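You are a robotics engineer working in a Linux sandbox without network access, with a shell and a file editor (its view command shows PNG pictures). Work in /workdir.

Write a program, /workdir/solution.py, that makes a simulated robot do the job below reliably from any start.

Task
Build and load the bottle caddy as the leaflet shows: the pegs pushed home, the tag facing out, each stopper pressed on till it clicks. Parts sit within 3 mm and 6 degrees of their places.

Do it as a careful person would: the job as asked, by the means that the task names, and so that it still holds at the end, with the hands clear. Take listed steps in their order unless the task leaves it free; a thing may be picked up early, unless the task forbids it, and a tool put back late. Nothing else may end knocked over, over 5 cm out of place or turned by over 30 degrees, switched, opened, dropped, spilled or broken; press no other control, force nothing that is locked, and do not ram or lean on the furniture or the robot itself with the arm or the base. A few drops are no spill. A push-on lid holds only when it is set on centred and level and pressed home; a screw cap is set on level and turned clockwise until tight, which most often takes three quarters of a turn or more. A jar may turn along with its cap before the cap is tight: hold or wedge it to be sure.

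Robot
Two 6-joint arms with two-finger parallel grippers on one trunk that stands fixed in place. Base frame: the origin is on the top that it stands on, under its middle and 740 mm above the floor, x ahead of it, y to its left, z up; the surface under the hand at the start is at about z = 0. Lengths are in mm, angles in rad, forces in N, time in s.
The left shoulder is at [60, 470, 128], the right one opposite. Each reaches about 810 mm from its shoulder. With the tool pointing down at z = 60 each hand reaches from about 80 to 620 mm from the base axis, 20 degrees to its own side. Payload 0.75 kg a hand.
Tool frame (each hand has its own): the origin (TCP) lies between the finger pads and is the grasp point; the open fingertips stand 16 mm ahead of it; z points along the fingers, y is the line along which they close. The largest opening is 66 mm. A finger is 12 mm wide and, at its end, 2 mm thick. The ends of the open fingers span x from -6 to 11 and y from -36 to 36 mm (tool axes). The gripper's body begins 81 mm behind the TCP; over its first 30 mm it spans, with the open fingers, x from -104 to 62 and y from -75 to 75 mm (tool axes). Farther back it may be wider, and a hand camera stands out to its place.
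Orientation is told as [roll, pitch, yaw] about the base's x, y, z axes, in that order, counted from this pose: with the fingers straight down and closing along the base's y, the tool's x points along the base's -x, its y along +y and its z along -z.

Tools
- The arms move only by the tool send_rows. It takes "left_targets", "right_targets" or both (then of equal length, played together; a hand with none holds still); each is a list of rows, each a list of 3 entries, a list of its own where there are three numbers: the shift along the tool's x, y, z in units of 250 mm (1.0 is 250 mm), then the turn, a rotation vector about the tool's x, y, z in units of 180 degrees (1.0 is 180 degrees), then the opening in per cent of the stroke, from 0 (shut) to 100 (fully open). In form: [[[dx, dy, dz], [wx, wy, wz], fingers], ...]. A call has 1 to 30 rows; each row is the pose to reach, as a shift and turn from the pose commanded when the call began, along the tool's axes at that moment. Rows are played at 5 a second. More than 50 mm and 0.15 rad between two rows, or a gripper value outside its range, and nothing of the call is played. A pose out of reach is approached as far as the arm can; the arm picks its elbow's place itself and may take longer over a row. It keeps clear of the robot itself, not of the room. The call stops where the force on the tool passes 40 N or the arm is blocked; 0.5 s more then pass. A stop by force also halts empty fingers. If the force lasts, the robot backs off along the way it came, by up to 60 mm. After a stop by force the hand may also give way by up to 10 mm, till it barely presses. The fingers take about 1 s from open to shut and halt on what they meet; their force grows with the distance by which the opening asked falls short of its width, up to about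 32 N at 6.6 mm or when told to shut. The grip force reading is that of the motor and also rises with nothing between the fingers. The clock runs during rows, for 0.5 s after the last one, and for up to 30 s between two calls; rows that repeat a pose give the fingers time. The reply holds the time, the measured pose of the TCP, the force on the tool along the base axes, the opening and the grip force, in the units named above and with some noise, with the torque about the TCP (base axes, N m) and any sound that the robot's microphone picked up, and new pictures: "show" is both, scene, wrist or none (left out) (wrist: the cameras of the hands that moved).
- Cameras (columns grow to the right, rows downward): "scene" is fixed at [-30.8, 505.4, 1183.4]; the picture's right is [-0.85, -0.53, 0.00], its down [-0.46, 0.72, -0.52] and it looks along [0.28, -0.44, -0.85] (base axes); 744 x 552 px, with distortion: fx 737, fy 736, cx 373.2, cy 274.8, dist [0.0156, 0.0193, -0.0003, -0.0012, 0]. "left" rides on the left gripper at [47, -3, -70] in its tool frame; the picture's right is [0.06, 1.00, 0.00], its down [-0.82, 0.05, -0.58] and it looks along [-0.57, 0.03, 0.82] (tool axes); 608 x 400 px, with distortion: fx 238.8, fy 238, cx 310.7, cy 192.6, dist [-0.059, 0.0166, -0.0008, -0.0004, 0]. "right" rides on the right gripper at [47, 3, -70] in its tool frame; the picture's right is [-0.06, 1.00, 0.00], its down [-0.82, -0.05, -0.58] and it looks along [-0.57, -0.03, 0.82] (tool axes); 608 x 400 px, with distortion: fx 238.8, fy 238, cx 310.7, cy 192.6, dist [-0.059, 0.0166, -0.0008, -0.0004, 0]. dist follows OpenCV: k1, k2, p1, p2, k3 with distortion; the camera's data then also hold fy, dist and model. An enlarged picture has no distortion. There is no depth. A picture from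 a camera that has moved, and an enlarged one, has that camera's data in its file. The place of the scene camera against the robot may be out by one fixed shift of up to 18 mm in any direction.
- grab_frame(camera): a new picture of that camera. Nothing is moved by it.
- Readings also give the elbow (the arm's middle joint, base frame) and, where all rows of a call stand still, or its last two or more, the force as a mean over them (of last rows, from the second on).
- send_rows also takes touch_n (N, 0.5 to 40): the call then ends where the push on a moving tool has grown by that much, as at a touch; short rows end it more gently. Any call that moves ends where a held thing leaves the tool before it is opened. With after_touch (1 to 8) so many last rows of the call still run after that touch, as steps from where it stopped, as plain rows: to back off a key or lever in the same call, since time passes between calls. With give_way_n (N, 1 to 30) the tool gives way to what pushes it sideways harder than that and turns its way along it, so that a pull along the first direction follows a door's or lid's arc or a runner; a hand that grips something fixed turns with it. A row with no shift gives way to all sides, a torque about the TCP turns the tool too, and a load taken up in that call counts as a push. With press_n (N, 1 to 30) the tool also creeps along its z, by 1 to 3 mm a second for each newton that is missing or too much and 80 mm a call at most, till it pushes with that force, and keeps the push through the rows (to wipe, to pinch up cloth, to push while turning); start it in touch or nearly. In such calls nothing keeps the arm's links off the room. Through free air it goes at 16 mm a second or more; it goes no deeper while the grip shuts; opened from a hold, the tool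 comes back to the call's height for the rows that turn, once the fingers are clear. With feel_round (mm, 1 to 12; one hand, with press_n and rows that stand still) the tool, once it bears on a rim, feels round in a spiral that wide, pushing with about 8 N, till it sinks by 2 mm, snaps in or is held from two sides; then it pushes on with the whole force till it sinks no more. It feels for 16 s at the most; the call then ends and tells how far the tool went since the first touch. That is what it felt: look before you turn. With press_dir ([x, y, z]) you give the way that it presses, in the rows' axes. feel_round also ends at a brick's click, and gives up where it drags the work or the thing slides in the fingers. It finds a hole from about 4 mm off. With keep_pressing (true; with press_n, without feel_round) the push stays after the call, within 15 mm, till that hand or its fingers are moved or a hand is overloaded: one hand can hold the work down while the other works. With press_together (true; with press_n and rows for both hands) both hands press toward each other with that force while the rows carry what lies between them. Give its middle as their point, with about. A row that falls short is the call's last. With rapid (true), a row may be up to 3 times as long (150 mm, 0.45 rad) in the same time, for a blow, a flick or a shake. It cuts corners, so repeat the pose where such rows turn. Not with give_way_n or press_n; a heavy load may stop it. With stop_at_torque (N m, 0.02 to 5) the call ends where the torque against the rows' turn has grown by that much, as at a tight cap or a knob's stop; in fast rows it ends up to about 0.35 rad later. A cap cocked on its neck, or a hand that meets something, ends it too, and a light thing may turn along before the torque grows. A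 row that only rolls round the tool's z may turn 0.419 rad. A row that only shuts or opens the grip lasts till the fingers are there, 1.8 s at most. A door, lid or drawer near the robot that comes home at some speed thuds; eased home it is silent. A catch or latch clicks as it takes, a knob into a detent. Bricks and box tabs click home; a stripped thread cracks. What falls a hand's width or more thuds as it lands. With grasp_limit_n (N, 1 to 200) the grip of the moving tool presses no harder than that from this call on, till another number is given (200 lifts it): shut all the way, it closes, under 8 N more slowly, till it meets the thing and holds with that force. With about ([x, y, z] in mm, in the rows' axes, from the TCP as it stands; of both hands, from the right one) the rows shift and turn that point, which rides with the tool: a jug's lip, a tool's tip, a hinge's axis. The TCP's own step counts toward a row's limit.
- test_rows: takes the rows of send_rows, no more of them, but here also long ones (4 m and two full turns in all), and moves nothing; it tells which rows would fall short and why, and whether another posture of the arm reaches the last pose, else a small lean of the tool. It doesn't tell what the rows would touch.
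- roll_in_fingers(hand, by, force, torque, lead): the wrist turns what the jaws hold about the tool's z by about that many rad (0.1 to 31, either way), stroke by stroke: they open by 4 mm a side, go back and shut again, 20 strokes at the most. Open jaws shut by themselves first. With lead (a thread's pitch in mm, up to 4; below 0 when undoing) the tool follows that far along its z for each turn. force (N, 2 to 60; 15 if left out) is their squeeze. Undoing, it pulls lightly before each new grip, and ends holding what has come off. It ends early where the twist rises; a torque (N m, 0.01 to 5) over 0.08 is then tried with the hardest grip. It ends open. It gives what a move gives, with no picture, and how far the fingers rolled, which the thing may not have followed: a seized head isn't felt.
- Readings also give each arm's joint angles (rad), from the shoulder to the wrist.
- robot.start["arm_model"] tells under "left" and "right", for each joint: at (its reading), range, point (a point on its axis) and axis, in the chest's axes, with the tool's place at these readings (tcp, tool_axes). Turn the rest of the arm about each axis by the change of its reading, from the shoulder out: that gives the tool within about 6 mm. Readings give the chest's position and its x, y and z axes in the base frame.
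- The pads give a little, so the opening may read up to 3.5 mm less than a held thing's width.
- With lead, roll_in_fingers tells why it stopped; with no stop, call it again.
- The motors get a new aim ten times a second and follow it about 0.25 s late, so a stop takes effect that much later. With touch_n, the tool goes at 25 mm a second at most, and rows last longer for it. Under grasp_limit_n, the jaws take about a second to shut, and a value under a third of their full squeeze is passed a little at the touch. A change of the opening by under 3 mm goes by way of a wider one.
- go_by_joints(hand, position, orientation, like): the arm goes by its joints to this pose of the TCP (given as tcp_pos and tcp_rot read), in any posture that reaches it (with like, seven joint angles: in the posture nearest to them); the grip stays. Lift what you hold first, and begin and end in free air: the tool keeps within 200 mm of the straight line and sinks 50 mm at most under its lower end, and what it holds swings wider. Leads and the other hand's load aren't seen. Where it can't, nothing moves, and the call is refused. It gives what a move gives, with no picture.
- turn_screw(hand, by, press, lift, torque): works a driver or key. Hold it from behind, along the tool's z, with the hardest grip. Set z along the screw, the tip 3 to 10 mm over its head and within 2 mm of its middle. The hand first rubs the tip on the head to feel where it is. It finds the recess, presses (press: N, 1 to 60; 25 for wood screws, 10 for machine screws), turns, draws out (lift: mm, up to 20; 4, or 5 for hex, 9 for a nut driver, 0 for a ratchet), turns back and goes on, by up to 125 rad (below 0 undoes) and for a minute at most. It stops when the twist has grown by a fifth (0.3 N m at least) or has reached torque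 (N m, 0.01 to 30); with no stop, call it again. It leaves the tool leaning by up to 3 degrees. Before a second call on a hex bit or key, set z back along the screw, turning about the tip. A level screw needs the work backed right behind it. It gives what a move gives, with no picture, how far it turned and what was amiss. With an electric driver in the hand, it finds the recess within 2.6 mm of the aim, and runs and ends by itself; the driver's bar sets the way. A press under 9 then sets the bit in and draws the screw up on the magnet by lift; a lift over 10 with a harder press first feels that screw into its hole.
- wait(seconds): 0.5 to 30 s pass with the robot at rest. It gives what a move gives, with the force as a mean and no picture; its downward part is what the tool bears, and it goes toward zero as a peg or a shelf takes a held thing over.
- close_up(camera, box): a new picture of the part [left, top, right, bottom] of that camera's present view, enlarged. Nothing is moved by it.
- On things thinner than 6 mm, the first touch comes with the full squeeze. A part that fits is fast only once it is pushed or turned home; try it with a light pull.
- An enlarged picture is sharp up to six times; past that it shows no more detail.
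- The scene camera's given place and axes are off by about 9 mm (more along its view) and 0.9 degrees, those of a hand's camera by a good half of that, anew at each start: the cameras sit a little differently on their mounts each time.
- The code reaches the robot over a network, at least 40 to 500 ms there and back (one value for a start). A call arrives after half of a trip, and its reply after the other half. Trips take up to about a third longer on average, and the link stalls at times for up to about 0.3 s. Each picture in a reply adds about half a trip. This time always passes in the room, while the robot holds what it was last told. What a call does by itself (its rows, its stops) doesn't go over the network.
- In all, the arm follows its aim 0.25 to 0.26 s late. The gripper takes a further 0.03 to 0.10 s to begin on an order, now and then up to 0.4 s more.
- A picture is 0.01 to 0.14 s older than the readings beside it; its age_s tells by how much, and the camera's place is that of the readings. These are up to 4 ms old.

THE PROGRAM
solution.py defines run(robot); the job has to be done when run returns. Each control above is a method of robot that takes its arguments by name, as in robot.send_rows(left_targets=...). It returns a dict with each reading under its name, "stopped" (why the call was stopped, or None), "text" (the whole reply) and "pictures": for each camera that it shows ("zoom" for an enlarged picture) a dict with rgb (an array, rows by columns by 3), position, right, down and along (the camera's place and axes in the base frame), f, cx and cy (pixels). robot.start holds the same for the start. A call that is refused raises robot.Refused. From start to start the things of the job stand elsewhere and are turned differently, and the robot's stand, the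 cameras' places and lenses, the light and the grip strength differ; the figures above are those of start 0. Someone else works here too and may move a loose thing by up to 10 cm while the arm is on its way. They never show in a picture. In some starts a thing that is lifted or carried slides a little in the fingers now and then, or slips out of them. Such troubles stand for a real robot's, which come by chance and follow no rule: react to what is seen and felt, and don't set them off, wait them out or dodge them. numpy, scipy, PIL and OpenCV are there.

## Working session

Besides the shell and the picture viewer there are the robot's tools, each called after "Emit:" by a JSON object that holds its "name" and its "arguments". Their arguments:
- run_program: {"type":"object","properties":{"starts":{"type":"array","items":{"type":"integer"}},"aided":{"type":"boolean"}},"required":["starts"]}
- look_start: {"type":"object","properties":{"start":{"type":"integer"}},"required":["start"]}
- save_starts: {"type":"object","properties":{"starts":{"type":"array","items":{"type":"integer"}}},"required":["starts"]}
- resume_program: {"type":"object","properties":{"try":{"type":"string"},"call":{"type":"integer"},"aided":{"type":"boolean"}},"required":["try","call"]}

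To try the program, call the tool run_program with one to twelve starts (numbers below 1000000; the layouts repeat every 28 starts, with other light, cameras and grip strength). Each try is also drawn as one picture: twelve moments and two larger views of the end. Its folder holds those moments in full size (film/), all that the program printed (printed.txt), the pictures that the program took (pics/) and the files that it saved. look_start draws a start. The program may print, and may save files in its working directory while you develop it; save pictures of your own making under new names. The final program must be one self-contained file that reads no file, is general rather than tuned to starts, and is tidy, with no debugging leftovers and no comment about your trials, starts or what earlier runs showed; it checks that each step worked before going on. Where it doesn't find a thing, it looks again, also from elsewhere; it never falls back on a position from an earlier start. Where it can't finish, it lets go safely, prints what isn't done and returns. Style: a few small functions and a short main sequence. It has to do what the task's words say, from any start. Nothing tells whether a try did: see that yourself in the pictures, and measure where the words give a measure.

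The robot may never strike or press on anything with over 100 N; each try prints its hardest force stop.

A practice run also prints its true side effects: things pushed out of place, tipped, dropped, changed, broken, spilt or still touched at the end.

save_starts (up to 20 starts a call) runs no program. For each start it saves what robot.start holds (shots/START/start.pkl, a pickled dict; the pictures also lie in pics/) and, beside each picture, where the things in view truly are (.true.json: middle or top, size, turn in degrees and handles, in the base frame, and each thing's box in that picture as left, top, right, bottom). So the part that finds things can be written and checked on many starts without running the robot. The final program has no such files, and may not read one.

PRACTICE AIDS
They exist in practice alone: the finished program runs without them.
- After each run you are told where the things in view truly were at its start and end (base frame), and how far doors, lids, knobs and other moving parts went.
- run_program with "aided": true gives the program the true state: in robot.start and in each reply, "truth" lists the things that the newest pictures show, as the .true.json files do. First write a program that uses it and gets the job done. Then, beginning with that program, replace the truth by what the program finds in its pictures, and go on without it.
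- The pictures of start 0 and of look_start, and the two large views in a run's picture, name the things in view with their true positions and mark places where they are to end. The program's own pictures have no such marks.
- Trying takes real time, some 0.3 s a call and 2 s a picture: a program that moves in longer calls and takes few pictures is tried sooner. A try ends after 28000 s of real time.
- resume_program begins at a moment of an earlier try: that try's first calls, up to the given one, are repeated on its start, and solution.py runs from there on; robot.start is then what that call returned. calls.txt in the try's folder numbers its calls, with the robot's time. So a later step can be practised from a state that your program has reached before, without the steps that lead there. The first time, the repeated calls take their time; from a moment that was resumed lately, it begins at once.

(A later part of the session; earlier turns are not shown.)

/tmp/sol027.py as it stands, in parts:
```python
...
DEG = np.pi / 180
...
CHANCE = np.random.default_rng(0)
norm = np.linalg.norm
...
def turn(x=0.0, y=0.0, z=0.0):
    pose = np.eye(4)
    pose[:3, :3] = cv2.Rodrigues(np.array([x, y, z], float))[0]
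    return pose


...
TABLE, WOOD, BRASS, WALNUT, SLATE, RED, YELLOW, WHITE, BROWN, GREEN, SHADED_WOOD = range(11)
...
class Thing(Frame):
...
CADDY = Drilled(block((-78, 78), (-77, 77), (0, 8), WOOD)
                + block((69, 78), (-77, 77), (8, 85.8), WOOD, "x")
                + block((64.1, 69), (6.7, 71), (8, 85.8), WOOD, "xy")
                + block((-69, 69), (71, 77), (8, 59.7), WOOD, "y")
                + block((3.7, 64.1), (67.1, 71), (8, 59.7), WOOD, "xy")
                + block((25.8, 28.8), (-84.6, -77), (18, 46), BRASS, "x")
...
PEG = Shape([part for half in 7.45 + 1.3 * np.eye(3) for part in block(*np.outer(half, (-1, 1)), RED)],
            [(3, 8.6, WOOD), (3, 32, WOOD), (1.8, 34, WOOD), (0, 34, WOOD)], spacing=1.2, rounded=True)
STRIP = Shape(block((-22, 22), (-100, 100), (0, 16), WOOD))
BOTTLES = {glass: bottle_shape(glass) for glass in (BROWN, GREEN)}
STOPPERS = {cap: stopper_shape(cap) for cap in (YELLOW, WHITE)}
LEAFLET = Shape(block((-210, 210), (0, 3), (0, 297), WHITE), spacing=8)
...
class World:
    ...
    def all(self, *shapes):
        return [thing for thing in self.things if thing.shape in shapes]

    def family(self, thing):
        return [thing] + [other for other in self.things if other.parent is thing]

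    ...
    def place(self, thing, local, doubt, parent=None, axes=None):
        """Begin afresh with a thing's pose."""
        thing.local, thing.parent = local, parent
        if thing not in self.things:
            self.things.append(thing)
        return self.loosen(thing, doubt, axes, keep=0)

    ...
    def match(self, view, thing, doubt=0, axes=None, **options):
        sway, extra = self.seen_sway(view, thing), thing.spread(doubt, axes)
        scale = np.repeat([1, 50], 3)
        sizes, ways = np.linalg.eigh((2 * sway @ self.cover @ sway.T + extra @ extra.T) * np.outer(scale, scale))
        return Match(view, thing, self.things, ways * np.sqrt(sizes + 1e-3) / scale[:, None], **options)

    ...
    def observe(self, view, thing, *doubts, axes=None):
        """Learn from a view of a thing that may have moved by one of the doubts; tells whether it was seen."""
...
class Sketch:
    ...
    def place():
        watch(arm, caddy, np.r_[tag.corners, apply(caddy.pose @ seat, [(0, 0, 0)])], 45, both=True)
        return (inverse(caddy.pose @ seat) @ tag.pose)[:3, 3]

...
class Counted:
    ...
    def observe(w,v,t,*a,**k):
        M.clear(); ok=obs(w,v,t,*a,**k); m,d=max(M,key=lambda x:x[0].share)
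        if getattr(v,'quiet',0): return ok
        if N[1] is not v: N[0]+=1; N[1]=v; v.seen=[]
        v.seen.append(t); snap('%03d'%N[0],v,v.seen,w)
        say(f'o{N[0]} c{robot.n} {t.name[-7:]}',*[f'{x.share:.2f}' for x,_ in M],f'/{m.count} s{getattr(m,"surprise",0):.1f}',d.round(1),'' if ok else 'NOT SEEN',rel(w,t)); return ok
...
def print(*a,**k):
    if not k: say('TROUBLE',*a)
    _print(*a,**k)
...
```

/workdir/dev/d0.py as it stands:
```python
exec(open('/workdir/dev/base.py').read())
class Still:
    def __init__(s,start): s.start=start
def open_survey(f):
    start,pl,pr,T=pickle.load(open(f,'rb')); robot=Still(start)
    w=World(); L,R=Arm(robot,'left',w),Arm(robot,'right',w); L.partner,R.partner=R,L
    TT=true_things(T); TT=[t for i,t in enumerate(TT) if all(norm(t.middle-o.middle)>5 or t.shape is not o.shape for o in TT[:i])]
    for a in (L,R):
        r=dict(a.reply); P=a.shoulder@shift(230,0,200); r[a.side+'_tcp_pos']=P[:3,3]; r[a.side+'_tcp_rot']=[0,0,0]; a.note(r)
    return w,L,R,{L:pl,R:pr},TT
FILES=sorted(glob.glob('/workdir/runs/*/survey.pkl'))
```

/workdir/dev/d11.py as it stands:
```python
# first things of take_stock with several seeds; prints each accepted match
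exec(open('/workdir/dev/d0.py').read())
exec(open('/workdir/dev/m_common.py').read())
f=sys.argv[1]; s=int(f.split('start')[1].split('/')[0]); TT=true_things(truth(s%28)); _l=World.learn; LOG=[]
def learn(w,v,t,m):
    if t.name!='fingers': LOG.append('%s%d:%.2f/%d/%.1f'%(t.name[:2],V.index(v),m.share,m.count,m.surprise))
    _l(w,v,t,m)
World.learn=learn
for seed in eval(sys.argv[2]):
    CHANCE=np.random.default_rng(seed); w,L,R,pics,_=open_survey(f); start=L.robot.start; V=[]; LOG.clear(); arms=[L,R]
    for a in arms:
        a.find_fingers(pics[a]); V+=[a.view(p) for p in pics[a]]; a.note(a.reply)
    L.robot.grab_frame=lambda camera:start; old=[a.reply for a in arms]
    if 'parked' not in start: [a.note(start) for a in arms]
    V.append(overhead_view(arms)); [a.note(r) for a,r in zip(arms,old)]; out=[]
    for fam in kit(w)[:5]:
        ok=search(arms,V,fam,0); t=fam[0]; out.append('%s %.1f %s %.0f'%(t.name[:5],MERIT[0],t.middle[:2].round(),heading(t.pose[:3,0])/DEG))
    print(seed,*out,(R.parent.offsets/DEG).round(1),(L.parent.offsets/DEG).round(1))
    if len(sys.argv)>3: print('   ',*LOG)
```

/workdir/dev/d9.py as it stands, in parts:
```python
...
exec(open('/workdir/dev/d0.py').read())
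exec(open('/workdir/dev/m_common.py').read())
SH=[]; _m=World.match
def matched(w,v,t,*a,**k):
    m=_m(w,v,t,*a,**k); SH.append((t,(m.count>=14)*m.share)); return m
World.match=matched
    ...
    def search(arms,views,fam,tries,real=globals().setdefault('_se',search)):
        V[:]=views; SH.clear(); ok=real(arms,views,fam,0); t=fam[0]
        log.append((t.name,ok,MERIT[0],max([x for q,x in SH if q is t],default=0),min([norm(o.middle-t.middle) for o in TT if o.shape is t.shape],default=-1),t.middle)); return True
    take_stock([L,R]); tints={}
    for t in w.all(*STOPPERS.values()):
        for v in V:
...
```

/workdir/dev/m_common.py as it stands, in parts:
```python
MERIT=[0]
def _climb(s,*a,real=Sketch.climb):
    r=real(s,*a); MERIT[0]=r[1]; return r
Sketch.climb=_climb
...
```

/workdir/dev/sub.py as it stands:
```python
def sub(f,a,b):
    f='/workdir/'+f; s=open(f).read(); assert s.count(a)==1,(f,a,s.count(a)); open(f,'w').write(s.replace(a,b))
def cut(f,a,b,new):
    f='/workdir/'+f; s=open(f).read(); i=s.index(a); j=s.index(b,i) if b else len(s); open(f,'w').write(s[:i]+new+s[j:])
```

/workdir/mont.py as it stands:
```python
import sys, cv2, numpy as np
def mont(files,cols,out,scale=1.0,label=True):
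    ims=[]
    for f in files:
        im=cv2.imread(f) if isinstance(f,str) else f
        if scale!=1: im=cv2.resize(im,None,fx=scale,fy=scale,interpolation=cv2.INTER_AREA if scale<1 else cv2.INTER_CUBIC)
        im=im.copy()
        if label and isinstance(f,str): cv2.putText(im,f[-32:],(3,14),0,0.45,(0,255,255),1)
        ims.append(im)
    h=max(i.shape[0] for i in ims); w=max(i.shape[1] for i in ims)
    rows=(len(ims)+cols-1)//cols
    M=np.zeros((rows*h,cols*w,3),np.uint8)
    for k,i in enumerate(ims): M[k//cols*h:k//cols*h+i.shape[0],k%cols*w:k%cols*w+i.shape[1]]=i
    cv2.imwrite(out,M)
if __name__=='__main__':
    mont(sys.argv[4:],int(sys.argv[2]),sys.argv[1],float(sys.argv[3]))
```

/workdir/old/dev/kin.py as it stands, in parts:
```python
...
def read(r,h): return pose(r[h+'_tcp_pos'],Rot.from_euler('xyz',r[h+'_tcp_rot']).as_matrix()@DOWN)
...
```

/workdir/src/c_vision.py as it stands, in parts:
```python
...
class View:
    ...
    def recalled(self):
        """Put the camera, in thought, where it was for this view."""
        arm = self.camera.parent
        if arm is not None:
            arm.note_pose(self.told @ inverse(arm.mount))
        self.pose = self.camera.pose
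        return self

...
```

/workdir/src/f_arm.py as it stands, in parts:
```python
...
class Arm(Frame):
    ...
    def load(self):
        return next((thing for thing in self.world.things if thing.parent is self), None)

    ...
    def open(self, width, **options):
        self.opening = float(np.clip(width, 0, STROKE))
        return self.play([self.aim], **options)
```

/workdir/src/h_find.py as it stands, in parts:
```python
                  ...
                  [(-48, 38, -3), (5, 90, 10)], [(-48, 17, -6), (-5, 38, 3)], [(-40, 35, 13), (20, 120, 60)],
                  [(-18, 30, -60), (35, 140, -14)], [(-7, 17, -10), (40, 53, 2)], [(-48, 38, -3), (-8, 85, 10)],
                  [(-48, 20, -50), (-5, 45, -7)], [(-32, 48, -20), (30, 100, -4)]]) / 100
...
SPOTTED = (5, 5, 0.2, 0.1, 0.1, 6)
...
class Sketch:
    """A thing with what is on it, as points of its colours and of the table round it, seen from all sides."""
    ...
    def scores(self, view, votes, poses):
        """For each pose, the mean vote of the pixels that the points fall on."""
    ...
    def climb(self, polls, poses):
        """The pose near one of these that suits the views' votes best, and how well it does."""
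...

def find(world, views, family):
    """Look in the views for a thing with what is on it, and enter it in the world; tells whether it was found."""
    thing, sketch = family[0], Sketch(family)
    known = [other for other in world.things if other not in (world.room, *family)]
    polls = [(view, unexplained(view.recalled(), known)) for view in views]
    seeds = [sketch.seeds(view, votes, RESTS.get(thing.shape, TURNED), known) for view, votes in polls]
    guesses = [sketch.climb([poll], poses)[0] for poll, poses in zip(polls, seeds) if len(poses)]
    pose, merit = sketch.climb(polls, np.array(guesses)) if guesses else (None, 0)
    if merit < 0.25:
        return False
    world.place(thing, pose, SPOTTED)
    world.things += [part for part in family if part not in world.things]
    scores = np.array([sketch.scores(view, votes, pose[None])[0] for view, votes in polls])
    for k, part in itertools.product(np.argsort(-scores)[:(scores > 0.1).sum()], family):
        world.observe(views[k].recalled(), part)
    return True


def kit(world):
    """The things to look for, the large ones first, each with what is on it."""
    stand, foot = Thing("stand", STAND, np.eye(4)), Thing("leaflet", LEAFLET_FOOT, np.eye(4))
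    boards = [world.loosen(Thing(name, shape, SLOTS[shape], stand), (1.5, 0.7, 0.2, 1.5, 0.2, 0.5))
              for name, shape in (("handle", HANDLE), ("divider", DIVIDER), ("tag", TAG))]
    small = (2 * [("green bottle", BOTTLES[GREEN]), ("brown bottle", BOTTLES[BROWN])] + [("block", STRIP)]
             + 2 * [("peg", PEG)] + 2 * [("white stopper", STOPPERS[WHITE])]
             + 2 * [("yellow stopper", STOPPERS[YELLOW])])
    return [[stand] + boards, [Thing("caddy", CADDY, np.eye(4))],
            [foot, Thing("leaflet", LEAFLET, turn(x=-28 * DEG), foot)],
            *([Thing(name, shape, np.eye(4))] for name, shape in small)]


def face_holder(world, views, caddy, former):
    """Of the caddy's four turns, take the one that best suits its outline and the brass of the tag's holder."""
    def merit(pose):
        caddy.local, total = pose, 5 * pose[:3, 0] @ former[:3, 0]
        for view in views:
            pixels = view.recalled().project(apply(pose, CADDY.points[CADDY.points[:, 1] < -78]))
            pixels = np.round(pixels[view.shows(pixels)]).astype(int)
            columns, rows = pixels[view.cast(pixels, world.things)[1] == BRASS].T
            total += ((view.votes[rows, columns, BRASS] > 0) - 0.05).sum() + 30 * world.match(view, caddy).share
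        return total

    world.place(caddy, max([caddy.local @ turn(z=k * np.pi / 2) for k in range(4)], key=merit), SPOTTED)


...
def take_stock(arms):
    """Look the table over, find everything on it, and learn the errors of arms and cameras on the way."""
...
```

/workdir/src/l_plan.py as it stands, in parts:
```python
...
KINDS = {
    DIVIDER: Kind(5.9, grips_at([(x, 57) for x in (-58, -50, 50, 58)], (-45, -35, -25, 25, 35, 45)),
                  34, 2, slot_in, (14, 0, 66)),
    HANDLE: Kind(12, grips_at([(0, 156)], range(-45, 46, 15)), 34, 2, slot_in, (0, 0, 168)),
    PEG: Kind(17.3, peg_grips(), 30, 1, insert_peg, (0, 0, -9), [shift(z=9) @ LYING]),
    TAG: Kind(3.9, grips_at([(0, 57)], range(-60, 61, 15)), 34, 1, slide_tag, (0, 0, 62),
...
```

```bash
cd /workdir && python3 dev/d11.py runs/029_start251/survey.pkl "(5,6,7)" v | tr -s ' ' | cut -c1-700; tail -11 v/d9.txt | sed 's/stand m[^ ]* s[^ ]* e[-0-9]*//; s/peg m0.[6-9] s[01].[09][0-9] e[0-9]\b//g' | awk 'NF>2'
```

```text
5 stand 0.6 [343. 256.] -88 caddy 3.4 [317. 75.] -175 leafl 0.9 [644. -30.] -92 green 2.3 [ 437. -147.] -45 brown 1.7 [ 143. -148.] -69 [ 1.5 -1.3 0.3 0.1 -0.7 4.3] [-1.1 0.1 0.2 3.2 0.6 -0.8]
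 st1:0.82/276/3.6 ha1:0.92/210/2.2 di1:0.99/172/3.6 ta1:0.98/104/1.7 st5:0.92/273/0.7 ha5:0.87/292/2.4 di5:0.98/220/2.3 ta5:0.96/93/2.1 st0:0.89/245/0.8 ha0:0.96/207/1.1 di0:0.82/182/1.4 ta0:0.93/181/1.9 st14:0.77/366/1.3 ha14:0.83/255/0.7 di14:0.84/190/0.7 ta14:0.97/89/1.2 st2:0.88/122/1.1 ha2:0.92/118/1.3 di2:1.00/60/1.5 ta2:0.96/26/0.7 st4:0.95/235/0.9 ha4:0.98/258/2.1 di4:0.96/165/1.2 ta4:0.90/100/1.5 ha7:0.74/43/1.2 st6:0.86/29/1.1 ha6:0.97/212/3.4 di6:1.00/24/0.4 ca2:0.85/672/0.8 ca5:0.86/645/1.7 ca0:0.89/636/1.0 ca3:0.84/455/0.9 ca1:0.92/661/0.9 ca14:0.76/609/1.7 ca4:0.85/419/0.6 le13:1.00/35/2.7 le6:1.00/21/3.8 gr2:0.94/206/1.7 gr5:0.95/177/2.6 gr1:0.94/230/1.5 gr3:0.97/148/1.2 gr0:1
6 stand 0.7 [338. 246.] -89 caddy 3.4 [307. 65.] -176 leafl 0.8 [629. -49.] -93 green 2.4 [ 422. -159.] 87 brown 1.3 [ 123. -155.] -40 [-0.7 0.1 -0. 0.4 0.1 2.9] [-2.7 0.2 -0.1 3. 0.6 -0.7]
 st5:0.90/362/1.7 ha5:0.89/287/2.3 di5:0.98/222/0.7 ta5:0.93/103/1.2 st1:0.63/303/2.6 ha1:0.93/202/1.8 ta1:0.99/70/2.5 st0:0.93/310/1.0 ha0:0.96/206/0.9 di0:0.83/250/1.7 ta0:0.96/165/2.6 st2:0.85/145/1.2 ha2:0.91/118/1.4 di2:1.00/59/2.1 ta2:0.97/29/1.1 st14:0.72/306/2.9 ha14:0.88/230/2.4 di14:0.85/191/0.7 ta14:0.90/94/1.2 st4:0.96/235/1.4 ha4:0.98/258/1.8 di4:0.95/167/1.5 ta4:0.88/102/1.3 ha7:0.73/49/0.9 st6:0.82/28/1.1 ha6:0.98/212/2.4 di6:1.00/24/0.2 ca2:0.85/672/1.1 ca5:0.86/645/1.9 ca0:0.89/637/1.3 ca3:0.85/455/1.0 ca1:0.92/661/1.0 ca14:0.75/607/2.5 ca4:0.88/404/0.8 le6:0.83/47/1.2 gr2:0.95/204/1.6 gr5:0.96/179/2.5 gr1:0.94/234/1.5 gr3:0.97/149/1.4 gr0:1.00/76/0.9 br1:0.87/206/1.5 br2:0.
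7 stand 0.7 [342. 256.] -88 caddy 3.8 [323. 77.] -174 leafl 1.5 [650. 16.] -90 green 3.7 [ 449. -138.] -38 brown 2.1 [ 149. -148.] -67 [ 0.3 -0.3 -0. 1.5 -2.7 -1.2] [-0.4 0.3 0. 3.2 0.6 -0.9]
 st1:0.85/255/3.5 ha1:0.92/210/2.2 di1:0.99/191/3.6 ta1:0.98/104/1.8 st5:0.94/322/0.7 ha5:0.89/288/1.9 di5:0.97/220/2.3 ta5:0.96/94/1.9 st2:0.84/145/1.0 ha2:0.92/116/1.5 di2:1.00/60/1.4 ta2:0.96/26/0.7 st0:0.90/295/1.0 ha0:0.96/207/1.0 di0:0.81/181/1.6 ta0:0.91/176/1.8 st4:0.96/235/1.0 ha4:0.98/258/2.0 di4:0.96/165/1.3 ta4:0.90/101/1.5 st14:0.70/272/0.9 ha14:0.88/228/1.9 di14:0.85/191/1.0 ta14:0.96/90/0.8 st6:0.86/29/1.1 ha6:0.97/212/3.4 di6:1.00/24/0.3 ca1:0.88/736/1.2 ca2:0.87/727/0.9 ca5:0.85/712/1.7 ca0:0.84/736/0.9 ca14:0.84/520/1.5 ca3:0.87/443/1.0 ca10:0.85/599/1.8 ca4:0.93/484/1.0 ca12:0.82/591/2.5 ca9:0.85/542/1.3 ca7:0.92/541/3.1 ca8:0.89/607/2.3 le6:0.98/55/0.5 le6:0.94/81/3.0 le1
025_start163 33s white st m0.7 s0.87 e1 yellow s m0.5 s1.00 e1
025_start164 50s  white st m1.9 s0.73 e4
025_start166 99s yellow s m0.8 s1.00 e6
025_start170 85s brown bo m0.7 s0.96 e2 yellow s m0.5 s0.92 e4
025_start173 44s  yellow s m1.0 s0.92 e1
```

```bash
cd /workdir && pkill -f d9.py; python3 - <<'E'
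exec(open('/workdir/dev/sub.py').read())
sub('src/h_find.py',"[(-18, 30, -60), (35, 140, -14)]","[(-18, 43, -60), (35, 140, -14)]")
cut('src/h_find.py',"    pose, merit = sketch.climb(polls, np.array(guesses))","def kit(",'''    for _ in range(3):
        pose, merit = sketch.climb(polls, np.array(guesses)) if guesses else (None, 0)
        if merit < 0.25:
            break
        merits = np.array([sketch.climb([poll], pose[None])[1] for poll in polls])
        if confirm(world, [views[k] for k in np.argsort(-merits) if merits[k] > 0.2 ** sketch.power], family, pose):
            return True
        guesses = [guess for guess in guesses if norm((guess - pose)[:2, 3]) > 50]
    return False


''')
sub('src/h_find.py','''def find(world, views, family):''','''def confirm(world, views, family, pose):
    """Enter a thing at a pose and measure it, unless it is a loose part whose outline none of the views shows there."""
    guess = Thing("guess", family[0].shape, pose)
    if guess.shape in KINDS and all(world.match(view.recalled(), guess, SPOTTED).share < 0.6 for view in views):
        return False
    world.place(family[0], pose, SPOTTED)
    world.things += [part for part in family if part not in world.things]
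    for view, part in itertools.product(views, family):
        world.observe(view.recalled(), part)
    return True


def find(world, views, family):''')
cut('src/h_find.py',"    small = (2 *","def face_holder",'''    large = [("caddy", CADDY)] + 2 * [("green bottle", BOTTLES[GREEN]), ("brown bottle", BOTTLES[BROWN])]
    small = ([("block", STRIP)] + 2 * [("peg", PEG)]
             + 2 * [("white stopper", STOPPERS[WHITE])] + 2 * [("yellow stopper", STOPPERS[YELLOW])])
    large, small = ([[Thing(name, shape, np.eye(4))] for name, shape in things] for things in (large, small))
    return [[stand] + boards, *large, [foot, Thing("leaflet", LEAFLET, turn(x=-28 * DEG), foot)], *small]


''')
sub('dev/d9.py',"SH.append((t,(m.count>=14)*m.share))","SH.append((t.shape,(m.count>=14)*m.share))")
sub('dev/d9.py',"if q is t]","if q is t.shape]")
E
grep -n "def visible_edges" -A3 src/c_vision.py | head -2; (python3 dev/d11.py runs/029_start251/survey.pkl "range(6)" > v/x1.txt &  python3 dev/d11.py runs/029_start251/survey.pkl "range(6,12)" > v/x2.txt; wait); cat v/x1.txt v/x2.txt | tr -s ' '
```

```text
63:def visible_edges(view, thing, others):
64-    """The thing's edge points in view: places, pixels, normals and the change of tint across each."""
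0 stand 0.3 [346. 261.] -87 caddy 0.7 [324. 80.] -174 green 0.0 [ 450. -136.] 149 brown 0.0 [ 150. -147.] -6 green 0.0 [ 171. -253.] -67 [ 0.3 -0.2 0. 1.6 -2.9 -1.3] [-0.2 0.1 0. 3.2 0.8 -0.9]
1 stand 0.4 [345. 260.] -87 caddy 0.6 [324. 79.] -174 green 0.0 [ 450. -136.] -178 brown 0.1 [ 150. -148.] 103 green 0.0 [ 170. -254.] -68 [ 0.3 -0.2 -0. 1.6 -2.8 -1.3] [-0.1 0.2 -0. 3.1 0.7 -0.8]
2 stand 0.3 [344. 255.] -87 caddy 0.7 [322. 75.] -174 green -0.0 [ 447. -140.] 121 brown 0.0 [ 148. -151.] -116 green 0.0 [ 168. -257.] -67 [ 0.2 -0.5 0.2 1.6 -2.6 -1.2] [-0.6 0.3 0. 3.2 0.6 -1. ]
3 stand 0.4 [346. 261.] -87 caddy 0.7 [324. 80.] -174 green 0.0 [ 450. -136.] 99 brown 0.0 [ 150. -147.] -145 green 0.0 [ 171. -254.] -68 [ 0.4 -0.1 -0.1 1.5 -2.8 -1.3] [-0.1 0.2 -0.1 3.1 0.7 -0.8]
4 stand 0.3 [342. 248.] -89 caddy 0.7 [321. 70.] -175 green 0.0 [ 445. -146.] -39 brown 0.0 [ 146. -154.] 175 green 0.0 [ 166. -260.] -66 [-0.1 -0.8 0.4 1.6 -2.5 -1.1] [-0.8 0.4 -0.1 3. 0.4 -0.8]
5 stand 0.3 [346. 258.] -87 caddy 0.6 [324. 77.] -174 green 0.0 [ 449. -138.] -38 brown 0.0 [ 149. -149.] 179 green 0.0 [ 169. -255.] -69 [ 0.2 -0.3 0. 1.6 -2.7 -1.3] [-0.5 0.2 -0.1 3.3 0.8 -0.9]
6 stand 0.3 [344. 249.] -88 caddy 0.6 [320. 69.] -175 green 0.0 [ 445. -147.] 117 brown 0.0 [ 146. -154.] 68 green 0.0 [ 166. -260.] -67 [-0.1 -0.8 0.3 1.6 -2.3 -1. ] [-0.8 0.4 -0.1 3. 0.4 -0.8]
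7 stand 0.2 [346. 258.] -87 caddy 0.7 [324. 77.] -174 green 0.0 [ 449. -138.] -134 brown 0.0 [ 149. -149.] -148 green 0.0 [ 169. -255.] -69 [ 0.2 -0.3 0.1 1.6 -2.8 -1.3] [-0.4 0.2 0.1 3.2 0.7 -0.9]
8 stand 0.3 [346. 257.] -87 caddy 0.5 [323. 77.] -174 green 0.0 [ 448. -139.] -130 brown 0.0 [ 149. -149.] -148 green 0.0 [ 169. -255.] -67 [ 0.3 -0.3 0.1 1.5 -2.7 -1.2] [-0.5 0.3 0. 3.3 0.7 -0.9]
9 stand 0.3 [345. 261.] -87 caddy 0.6 [324. 80.] -174 green -0.0 [ 450. -136.] 8 brown 0.0 [ 149. -147.] -176 green 0.0 [ 170. -254.] -68 [ 0.3 -0.2 -0. 1.6 -2.8 -1.3] [-0.1 0.1 0. 3.1 0.7 -0.8]
10 stand 0.3 [346. 260.] -87 caddy 0.6 [324. 79.] -174 green 0.0 [ 449. -137.] 65 brown 0.0 [ 150. -148.] -119 green 0.0 [ 170. -254.] -68 [ 0.2 -0.2 0.1 1.6 -2.8 -1.3] [-0.4 0.2 0. 3.2 0.7 -0.9]
11 stand 0.4 [346. 261.] -87 caddy 0.7 [324. 80.] -174 green 0.0 [ 450. -136.] 6 brown 0.0 [ 150. -147.] 44 green 0.0 [ 170. -253.] -66 [ 0.3 -0.3 0. 1.6 -2.9 -1.2] [-0.1 0. 0.1 3.1 0.7 -0.7]
```

```bash
cd /workdir && python3 - <<'E'
exec(open('/workdir/dev/sub.py').read())
cut('src/h_find.py','''    guess = Thing("guess"''',"def find(",'''    thing, former, things = family[0], family[0].local, world.things
    world.things = things + [part for part in family if part not in things]
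    world.place(thing, pose, SPOTTED)
    seen = [world.observe(view.recalled(), part) for view, part in itertools.product(views, family)]
    if thing.shape in KINDS and not any(seen):
        thing.local, world.things = former, things
        return False
    return True


''')
sub('dev/m_common.py',"r=real(s,*a); MERIT[0]=r[1]; return r","r=real(s,*a); MERIT[0]=r[1] if len(a[0])>1 else MERIT[0]; return r")
sub('dev/d9.py',"    take_stock([L,R]); tints={}\n","""    CHANCE=np.random.default_rng(s+int(os.environ.get('SEED',0))); take_stock([L,R]); tints={}
    v=V[-1].recalled(); log.append(('leaflet',1,0,0,0,[(t.name,Sketch([t]).scores(v,v.votes,t.pose[None])[0],(lambda m:(m.count>=14)*m.share)(w.match(v,t,SPOTTED))) for t in w.things if t.shape in KINDS and not t.parent]))
""")
E
F=$(ls runs/02[0-9]*/survey.pkl | grep -v 028_); rm -f runs/*/d9.pkl
(echo $F | xargs -n 42 -P 2 python3 dev/d9.py > v/d9.txt 2>&1 &) ; sleep 575; wc -l v/d9.txt
```

```text
24 v/d9.txt
```

```bash
cd /workdir && sleep 575; wc -l v/d9.txt
```

```text
51 v/d9.txt
```

```bash
cd /workdir && sleep 570; wc -l v/d9.txt; cat v/d9.txt | sed 's/stand m[^ ]* s[^ ]* e[-0-9]*//; s/[a-z ]* m[01].[0-9] s[01].[0-9][0-9] e[0-9]\b//g' | awk 'NF>2'; python3 - <<'E'
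import pickle,glob,numpy as np
np.set_printoptions(precision=2,suppress=True,linewidth=200)
S={};C={}
for f in sorted(glob.glob('/workdir/runs/*/d9.pkl')):
    log,t=pickle.load(open(f,'rb'))
    for n,sc,sh in log[-1][-1]:
        if sc>0.6: C.setdefault(n,[]).append(sh)
    for n,ok,m,sh,e,_ in log[:-1]:
        if ok: S.setdefault(n,[]).append((m,sh))
for k,v in S.items(): v=np.array(v); print(k,len(v),np.sort(v[:,0])[:6],np.sort(v[:,1])[:8])
for k,v in C.items(): print('scene only',k,len(v),(np.array(v)>0.6).mean())
E
```

```text
76 v/d9.txt
025_start173 39s  caddy m1.8 s0.91 e43 green bo m1.1 s0.94 e57 brown bo m1.8 s0.95 e60 green bo m0.2 s0.00 e363 MISSING brown bo m1.2 s0.93 e48 peg m0.7 s1.00 e31 peg m0.5 s1.00 e26 white st m0.3 s0.78 e49 white st m0.2 s0.21 e530 MISSING yellow s m0.2 s0.00 e292 MISSING yellow s m0.3 s0.99 e29
020_start123 52 yellow s m0.9 s1.00 e-1
020_start125 53 yellow s m0.2 s0.00 e417 MISSING
020_start133 42s  yellow s m1.9 s1.00 e155
026_start217 36s  yellow s m1.6 s1.00 e155
024_start161 44s  yellow s m1.9 s1.00 e157
024_start164 42s peg m0.4 s0.97 e12 peg m0.1 s0.00 e393 MISSING white st m1.3 s0.72 e10
029_start245 39s  yellow s m2.4 s1.00 e157
stand 76 [0.36 0.41 0.42 0.43 0.53 0.53] [0.8  0.9  0.91 0.92 0.92 0.93 0.93 0.93]
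caddy 76 [1.84 3.96 4.14 4.26 4.27 4.28] [0.89 0.89 0.9  0.9  0.9  0.9  0.9  0.91]
green bottle 151 [0.66 1.14 1.21 1.26 1.41 1.42] [0.82 0.83 0.84 0.84 0.84 0.85 0.85 0.85]
brown bottle 152 [0.73 0.87 1.06 1.2  1.23 1.35] [0.88 0.88 0.89 0.89 0.89 0.89 0.89 0.9 ]
leaflet 76 [1.12 1.14 1.22 1.23 1.24 1.24] [0. 0. 0. 0. 0. 0. 0. 0.]
block 76 [0.28 0.57 1.2  1.43 1.49 1.87] [0.98 1.   1.   1.   1.   1.   1.   1.  ]
peg 151 [0.4  0.46 0.62 0.65 0.66 0.69] [0.94 0.94 0.95 0.95 0.95 0.96 0.97 0.97]
white stopper 151 [0.34 0.68 0.91 0.98 0.99 1.03] [0.72 0.75 0.76 0.77 0.78 0.78 0.79 0.81]
yellow stopper 150 [0.3  0.45 0.58 0.59 0.6  0.61] [0.8  0.82 0.82 0.84 0.85 0.86 0.9  0.9 ]
scene only brown bottle 105 1.0
scene only green bottle 95 1.0
scene only white stopper 53 0.9622641509433962
scene only yellow stopper 10 0.9
scene only peg 41 1.0
```

```bash
cd /workdir && (python3 dev/d11.py runs/025_start173/survey.pkl "(173,1)" v & python3 dev/d11.py runs/024_start164/survey.pkl "(164,1)" v; wait) | tr -s ' ' | cut -c1-900; grep -E "start(125|164)" v/d9.txt
```

```text
173 stand 0.4 [273. 329.] -86 caddy 1.8 [245. 10.] -91 green 1.1 [ 397. -125.] 83 brown 1.8 [ 269. -205.] 59 green 0.2 [0. 0.] 0 [ 1.7 -0. 0.3 5.1 0.7 8.1] [ 4.4 0.6 -0.2 -0.6 -1.5 7.2]
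 ha1:0.61/173/2.2 st5:0.80/88/1.7 di5:0.96/138/2.4 ha12:0.80/99/2.2 ha14:0.94/118/2.3 di14:0.77/71/4.7 ta14:0.91/47/2.2 di7:0.68/31/1.3 ca3:0.78/520/4.1 ca4:0.79/548/4.1 gr5:0.91/247/2.2 gr14:0.80/244/5.3 gr3:0.84/199/4.2 gr2:0.94/234/4.0 gr1:0.88/226/2.5 gr0:0.89/93/2.1 br2:0.93/215/1.9 br1:0.85/195/2.1 br5:0.95/198/1.8 br3:0.90/233/2.1 br14:0.88/256/4.0 br4:0.86/113/1.7
1 stand 0.4 [257. 331.] -92 caddy 6.0 [204. 15.] -97 green 4.3 [ 342. -127.] -56 brown 3.9 [ 212. -197.] -114 green 2.7 [ 502. -197.] 1 [-1.3 -0.2 -0.3 4.1 0.4 -1.1] [ 0.3 0.1 -0.2 -0.6 0.1 7.4]
 st1:0.96/251/0.6 ha1:0.89/100/0.9 di1:0.95/162/1.1 ta1:0.96/93/1.1 st0:0.64/389/2.4 ha0:0.90/127/1.8 di0:0.82/164/1.4 ta0:0.85/103/1.4 st5:0.75/153/1.5 ha5:0.96/258/2.7 di5:0.95/145/2.3 di12:0.66/82/2.5 ta12:0.98/82/1.4 st10:0.94/341/1.2 ha10:1.00/409/2.8 di10:0.82/169/1.1 ta10:0.83/110/0.8 st9:0.92/369/1.2 ha9:0.99/490/1.5 di9:0.81/170/0.5 ta9:0.75/113/0.6 st14:0.79/66/0.7 ha14:0.95/135/1.0 di14:0.91/106/0.8 ta14:0.81/47/1.7 st8:0.93/343/1.2 ha8:0.99/195/4.9 di8:0.92/171/0.8 ta8:0.75/105/0.4 st4:0.81/221/1.0 ha4:0.71/14/0.5 di4:0.89/157/1.2 ta4:0.79/127/2.7 st7:0.90/270/1.4 ha7:0.98/87/1.2 st11:0.81/117/0.9 di11:0.94/32/1.0 ta11:0.96/49/0.2 ca2:0.79/674/0.7 ca3:0.79/550/0.8 ca8:0.81/502/1.9 ca1:0.89/671/0.8 ca0:0.90/525/1.7 ca7:0.87/499/1.4 ca10:0.77/557/1.3 ca9:0.81/497/1.2 ca14:0.88/598/2.1 ca4:0.79/551/1.5 ca11:0.84/471/0.9 ca5:0.81/330/0.7 ca12:0.83/343/1.6 gr14:0.96/209/1.6 gr5:0.
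164 stand 1.1 [349. 289.] -91 caddy 4.0 [197. 73.] -151 green 1.6 [473. 47.] 51 brown 3.1 [374. -64.] 109 green 1.4 [ 64. -265.] -56 [-0.5 0.1 0.3 -0.2 -1.5 -3.8] [ 2.1 1.4 0.1 2.3 -1.9 12.1]
 ha1:0.62/123/2.8 st12:0.82/196/3.9 ha12:0.97/214/2.4 di12:0.91/171/1.3 ta12:0.83/106/1.2 st10:0.96/249/1.7 ha10:1.00/204/2.5 di10:0.87/169/2.0 ta10:0.87/169/0.8 st9:0.88/305/0.8 ha9:0.98/204/1.8 di9:0.89/172/1.8 ta9:0.77/228/1.1 st8:0.81/353/1.6 ha8:1.00/145/1.3 di8:0.88/217/0.8 ta8:0.72/129/1.5 ta0:0.64/107/2.5 st11:0.95/124/1.4 ta11:0.85/53/0.9 ha2:0.87/31/0.6 ca9:0.88/535/2.6 ca8:0.92/657/2.2 ca10:0.82/602/2.4 ca7:0.88/482/1.6 ca14:0.88/692/1.1 ca11:0.85/537/2.8 ca12:0.91/279/1.5 gr8:0.91/231/1.1 gr10:0.85/222/1.2 gr14:0.95/203/1.5 gr7:0.85/164/0.9 gr13:0.84/224/1.3 gr11:0.88/121/0.2 br8:0.96/227/1.2 br7:0.92/212/1.5 br14:0.95/206/1.9 br10:0.89/203/1.2 br9:0.93/213/0.6 br12:0.90/206/1.1 br11:0.95/228/1.3 br13:0.98/46/1.4 gr8:0.92/225/0.8 gr14:0.85/233/1.2 gr11:0.93/103/1.1 gr9:0.86/74/0.8
1 stand 0.9 [348. 291.] -91 caddy 3.9 [197. 75.] -151 green 1.5 [472. 49.] 79 brown 3.0 [373. -63.] 78 green 1.4 [ 65. -264.] -57 [-0.5 0. 0.4 -0.2 -1.6 -3.8] [ 2.2 1.1 0.2 2.2 -1.5 12.8]
 ha1:0.62/128/2.8 st10:0.81/247/4.0 ha10:1.00/203/2.6 di10:0.88/171/1.9 ta10:0.86/156/1.3 st12:0.74/310/2.0 ha12:0.97/218/1.4 di12:0.92/171/1.7 ta12:0.84/107/0.8 st9:0.86/299/0.9 ha9:1.00/204/1.8 di9:0.89/175/1.5 ta9:0.79/228/1.2 st8:0.86/334/1.3 ha8:1.00/145/1.0 di8:0.84/233/0.8 ta8:0.72/129/1.6 ha2:0.93/30/1.1 ha7:0.72/18/0.5 st11:0.95/125/1.4 ta11:0.87/52/1.1 ca8:0.92/601/2.2 ca9:0.88/535/1.8 ca10:0.82/601/1.6 ca7:0.89/409/1.6 ca14:0.88/692/1.1 ca11:0.84/537/2.4 ca12:0.92/264/1.2 gr8:0.90/205/1.4 gr10:0.84/223/1.0 gr14:0.95/204/1.5 gr7:0.85/164/1.0 gr13:0.84/222/1.0 gr11:0.89/121/0.2 br8:0.96/228/1.4 br7:0.92/212/1.5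 br10:0.85/202/1.1 br14:0.95/207/1.7 br12:0.90/208/1.3 br9:0.93/213/0.8 br11:0.95/226/1.3 br13:0.94/47/1.3 gr8:0.93/227/0.8 gr14:0.86/236/1.1 gr11:0.92/102/1.1 gr9:0.88/75/0.7
020_start125 53s stand m0.9 s0.96 e8 peg m0.8 s1.00 e7 yellow s m0.2 s0.00 e417 MISSING
024_start164 42s peg m0.4 s0.97 e12 peg m0.1 s0.00 e393 MISSING white st m1.3 s0.72 e10
025_start164 74s peg m0.4 s0.96 e15 peg m0.1 s0.00 e393 MISSING white st m1.4 s0.73 e11
```

```bash
cd /workdir && sed -n '/^class Frame/,$p' src/a_geometry.py; python3 - <<'E'
exec(open('/workdir/dev/base.py').read())
O={}
for f in sorted(glob.glob('/workdir/runs/02[5679]*/step12.ck')):
    arms,_=load(f,None); s=int(f.split('start')[1].split('/')[0])%28
    for a in arms: O.setdefault((s,a.side),[]).append(a.parent.offsets/DEG)
A=np.array([np.mean(v,0) for v in O.values()]); print(len(A),A.std(0),abs(A).max(0)); print([(k,np.mean(v,0).round(1).tolist()) for k,v in O.items() if abs(np.mean(v,0)).max()>5.5])
E
```

```text
class Frame:
    """A pose, given in a parent frame or on the table."""

    def __init__(self, local, parent=None):
        self.local, self.parent = local, parent

    @property
    def pose(self):
        return self.local if self.parent is None else self.parent.pose @ self.local

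    def effects(self):
        return adjoint(self.pose)

    def correct(self, error):
        self.local = self.local @ from_twist(error)

    def spread(self, doubt, axes=None):
        """Columns of own twists for a doubt in mm and degrees along the axes (level ones if left out)."""
        axes = shift(*self.pose[:3, 3]) if axes is None else axes
        return adjoint(inverse(self.pose) @ axes) * doubt * np.repeat([1, DEG], 3)
54 [0.79 0.25 0.3  2.34 1.38 2.36] [1.97 0.57 0.81 6.04 3.13 7.31]
[((22, 'left'), [-0.2, 0.2, -0.5, 2.2, 3.1, 6.1]), ((5, 'left'), [0.3, 0.3, -0.2, -0.6, 0.2, 7.3]), ((9, 'left'), [1.6, -0.2, -0.3, -6.0, -1.3, -1.1]), ((14, 'left'), [-0.9, 0.0, -0.3, 1.4, -1.4, -6.0])]
```

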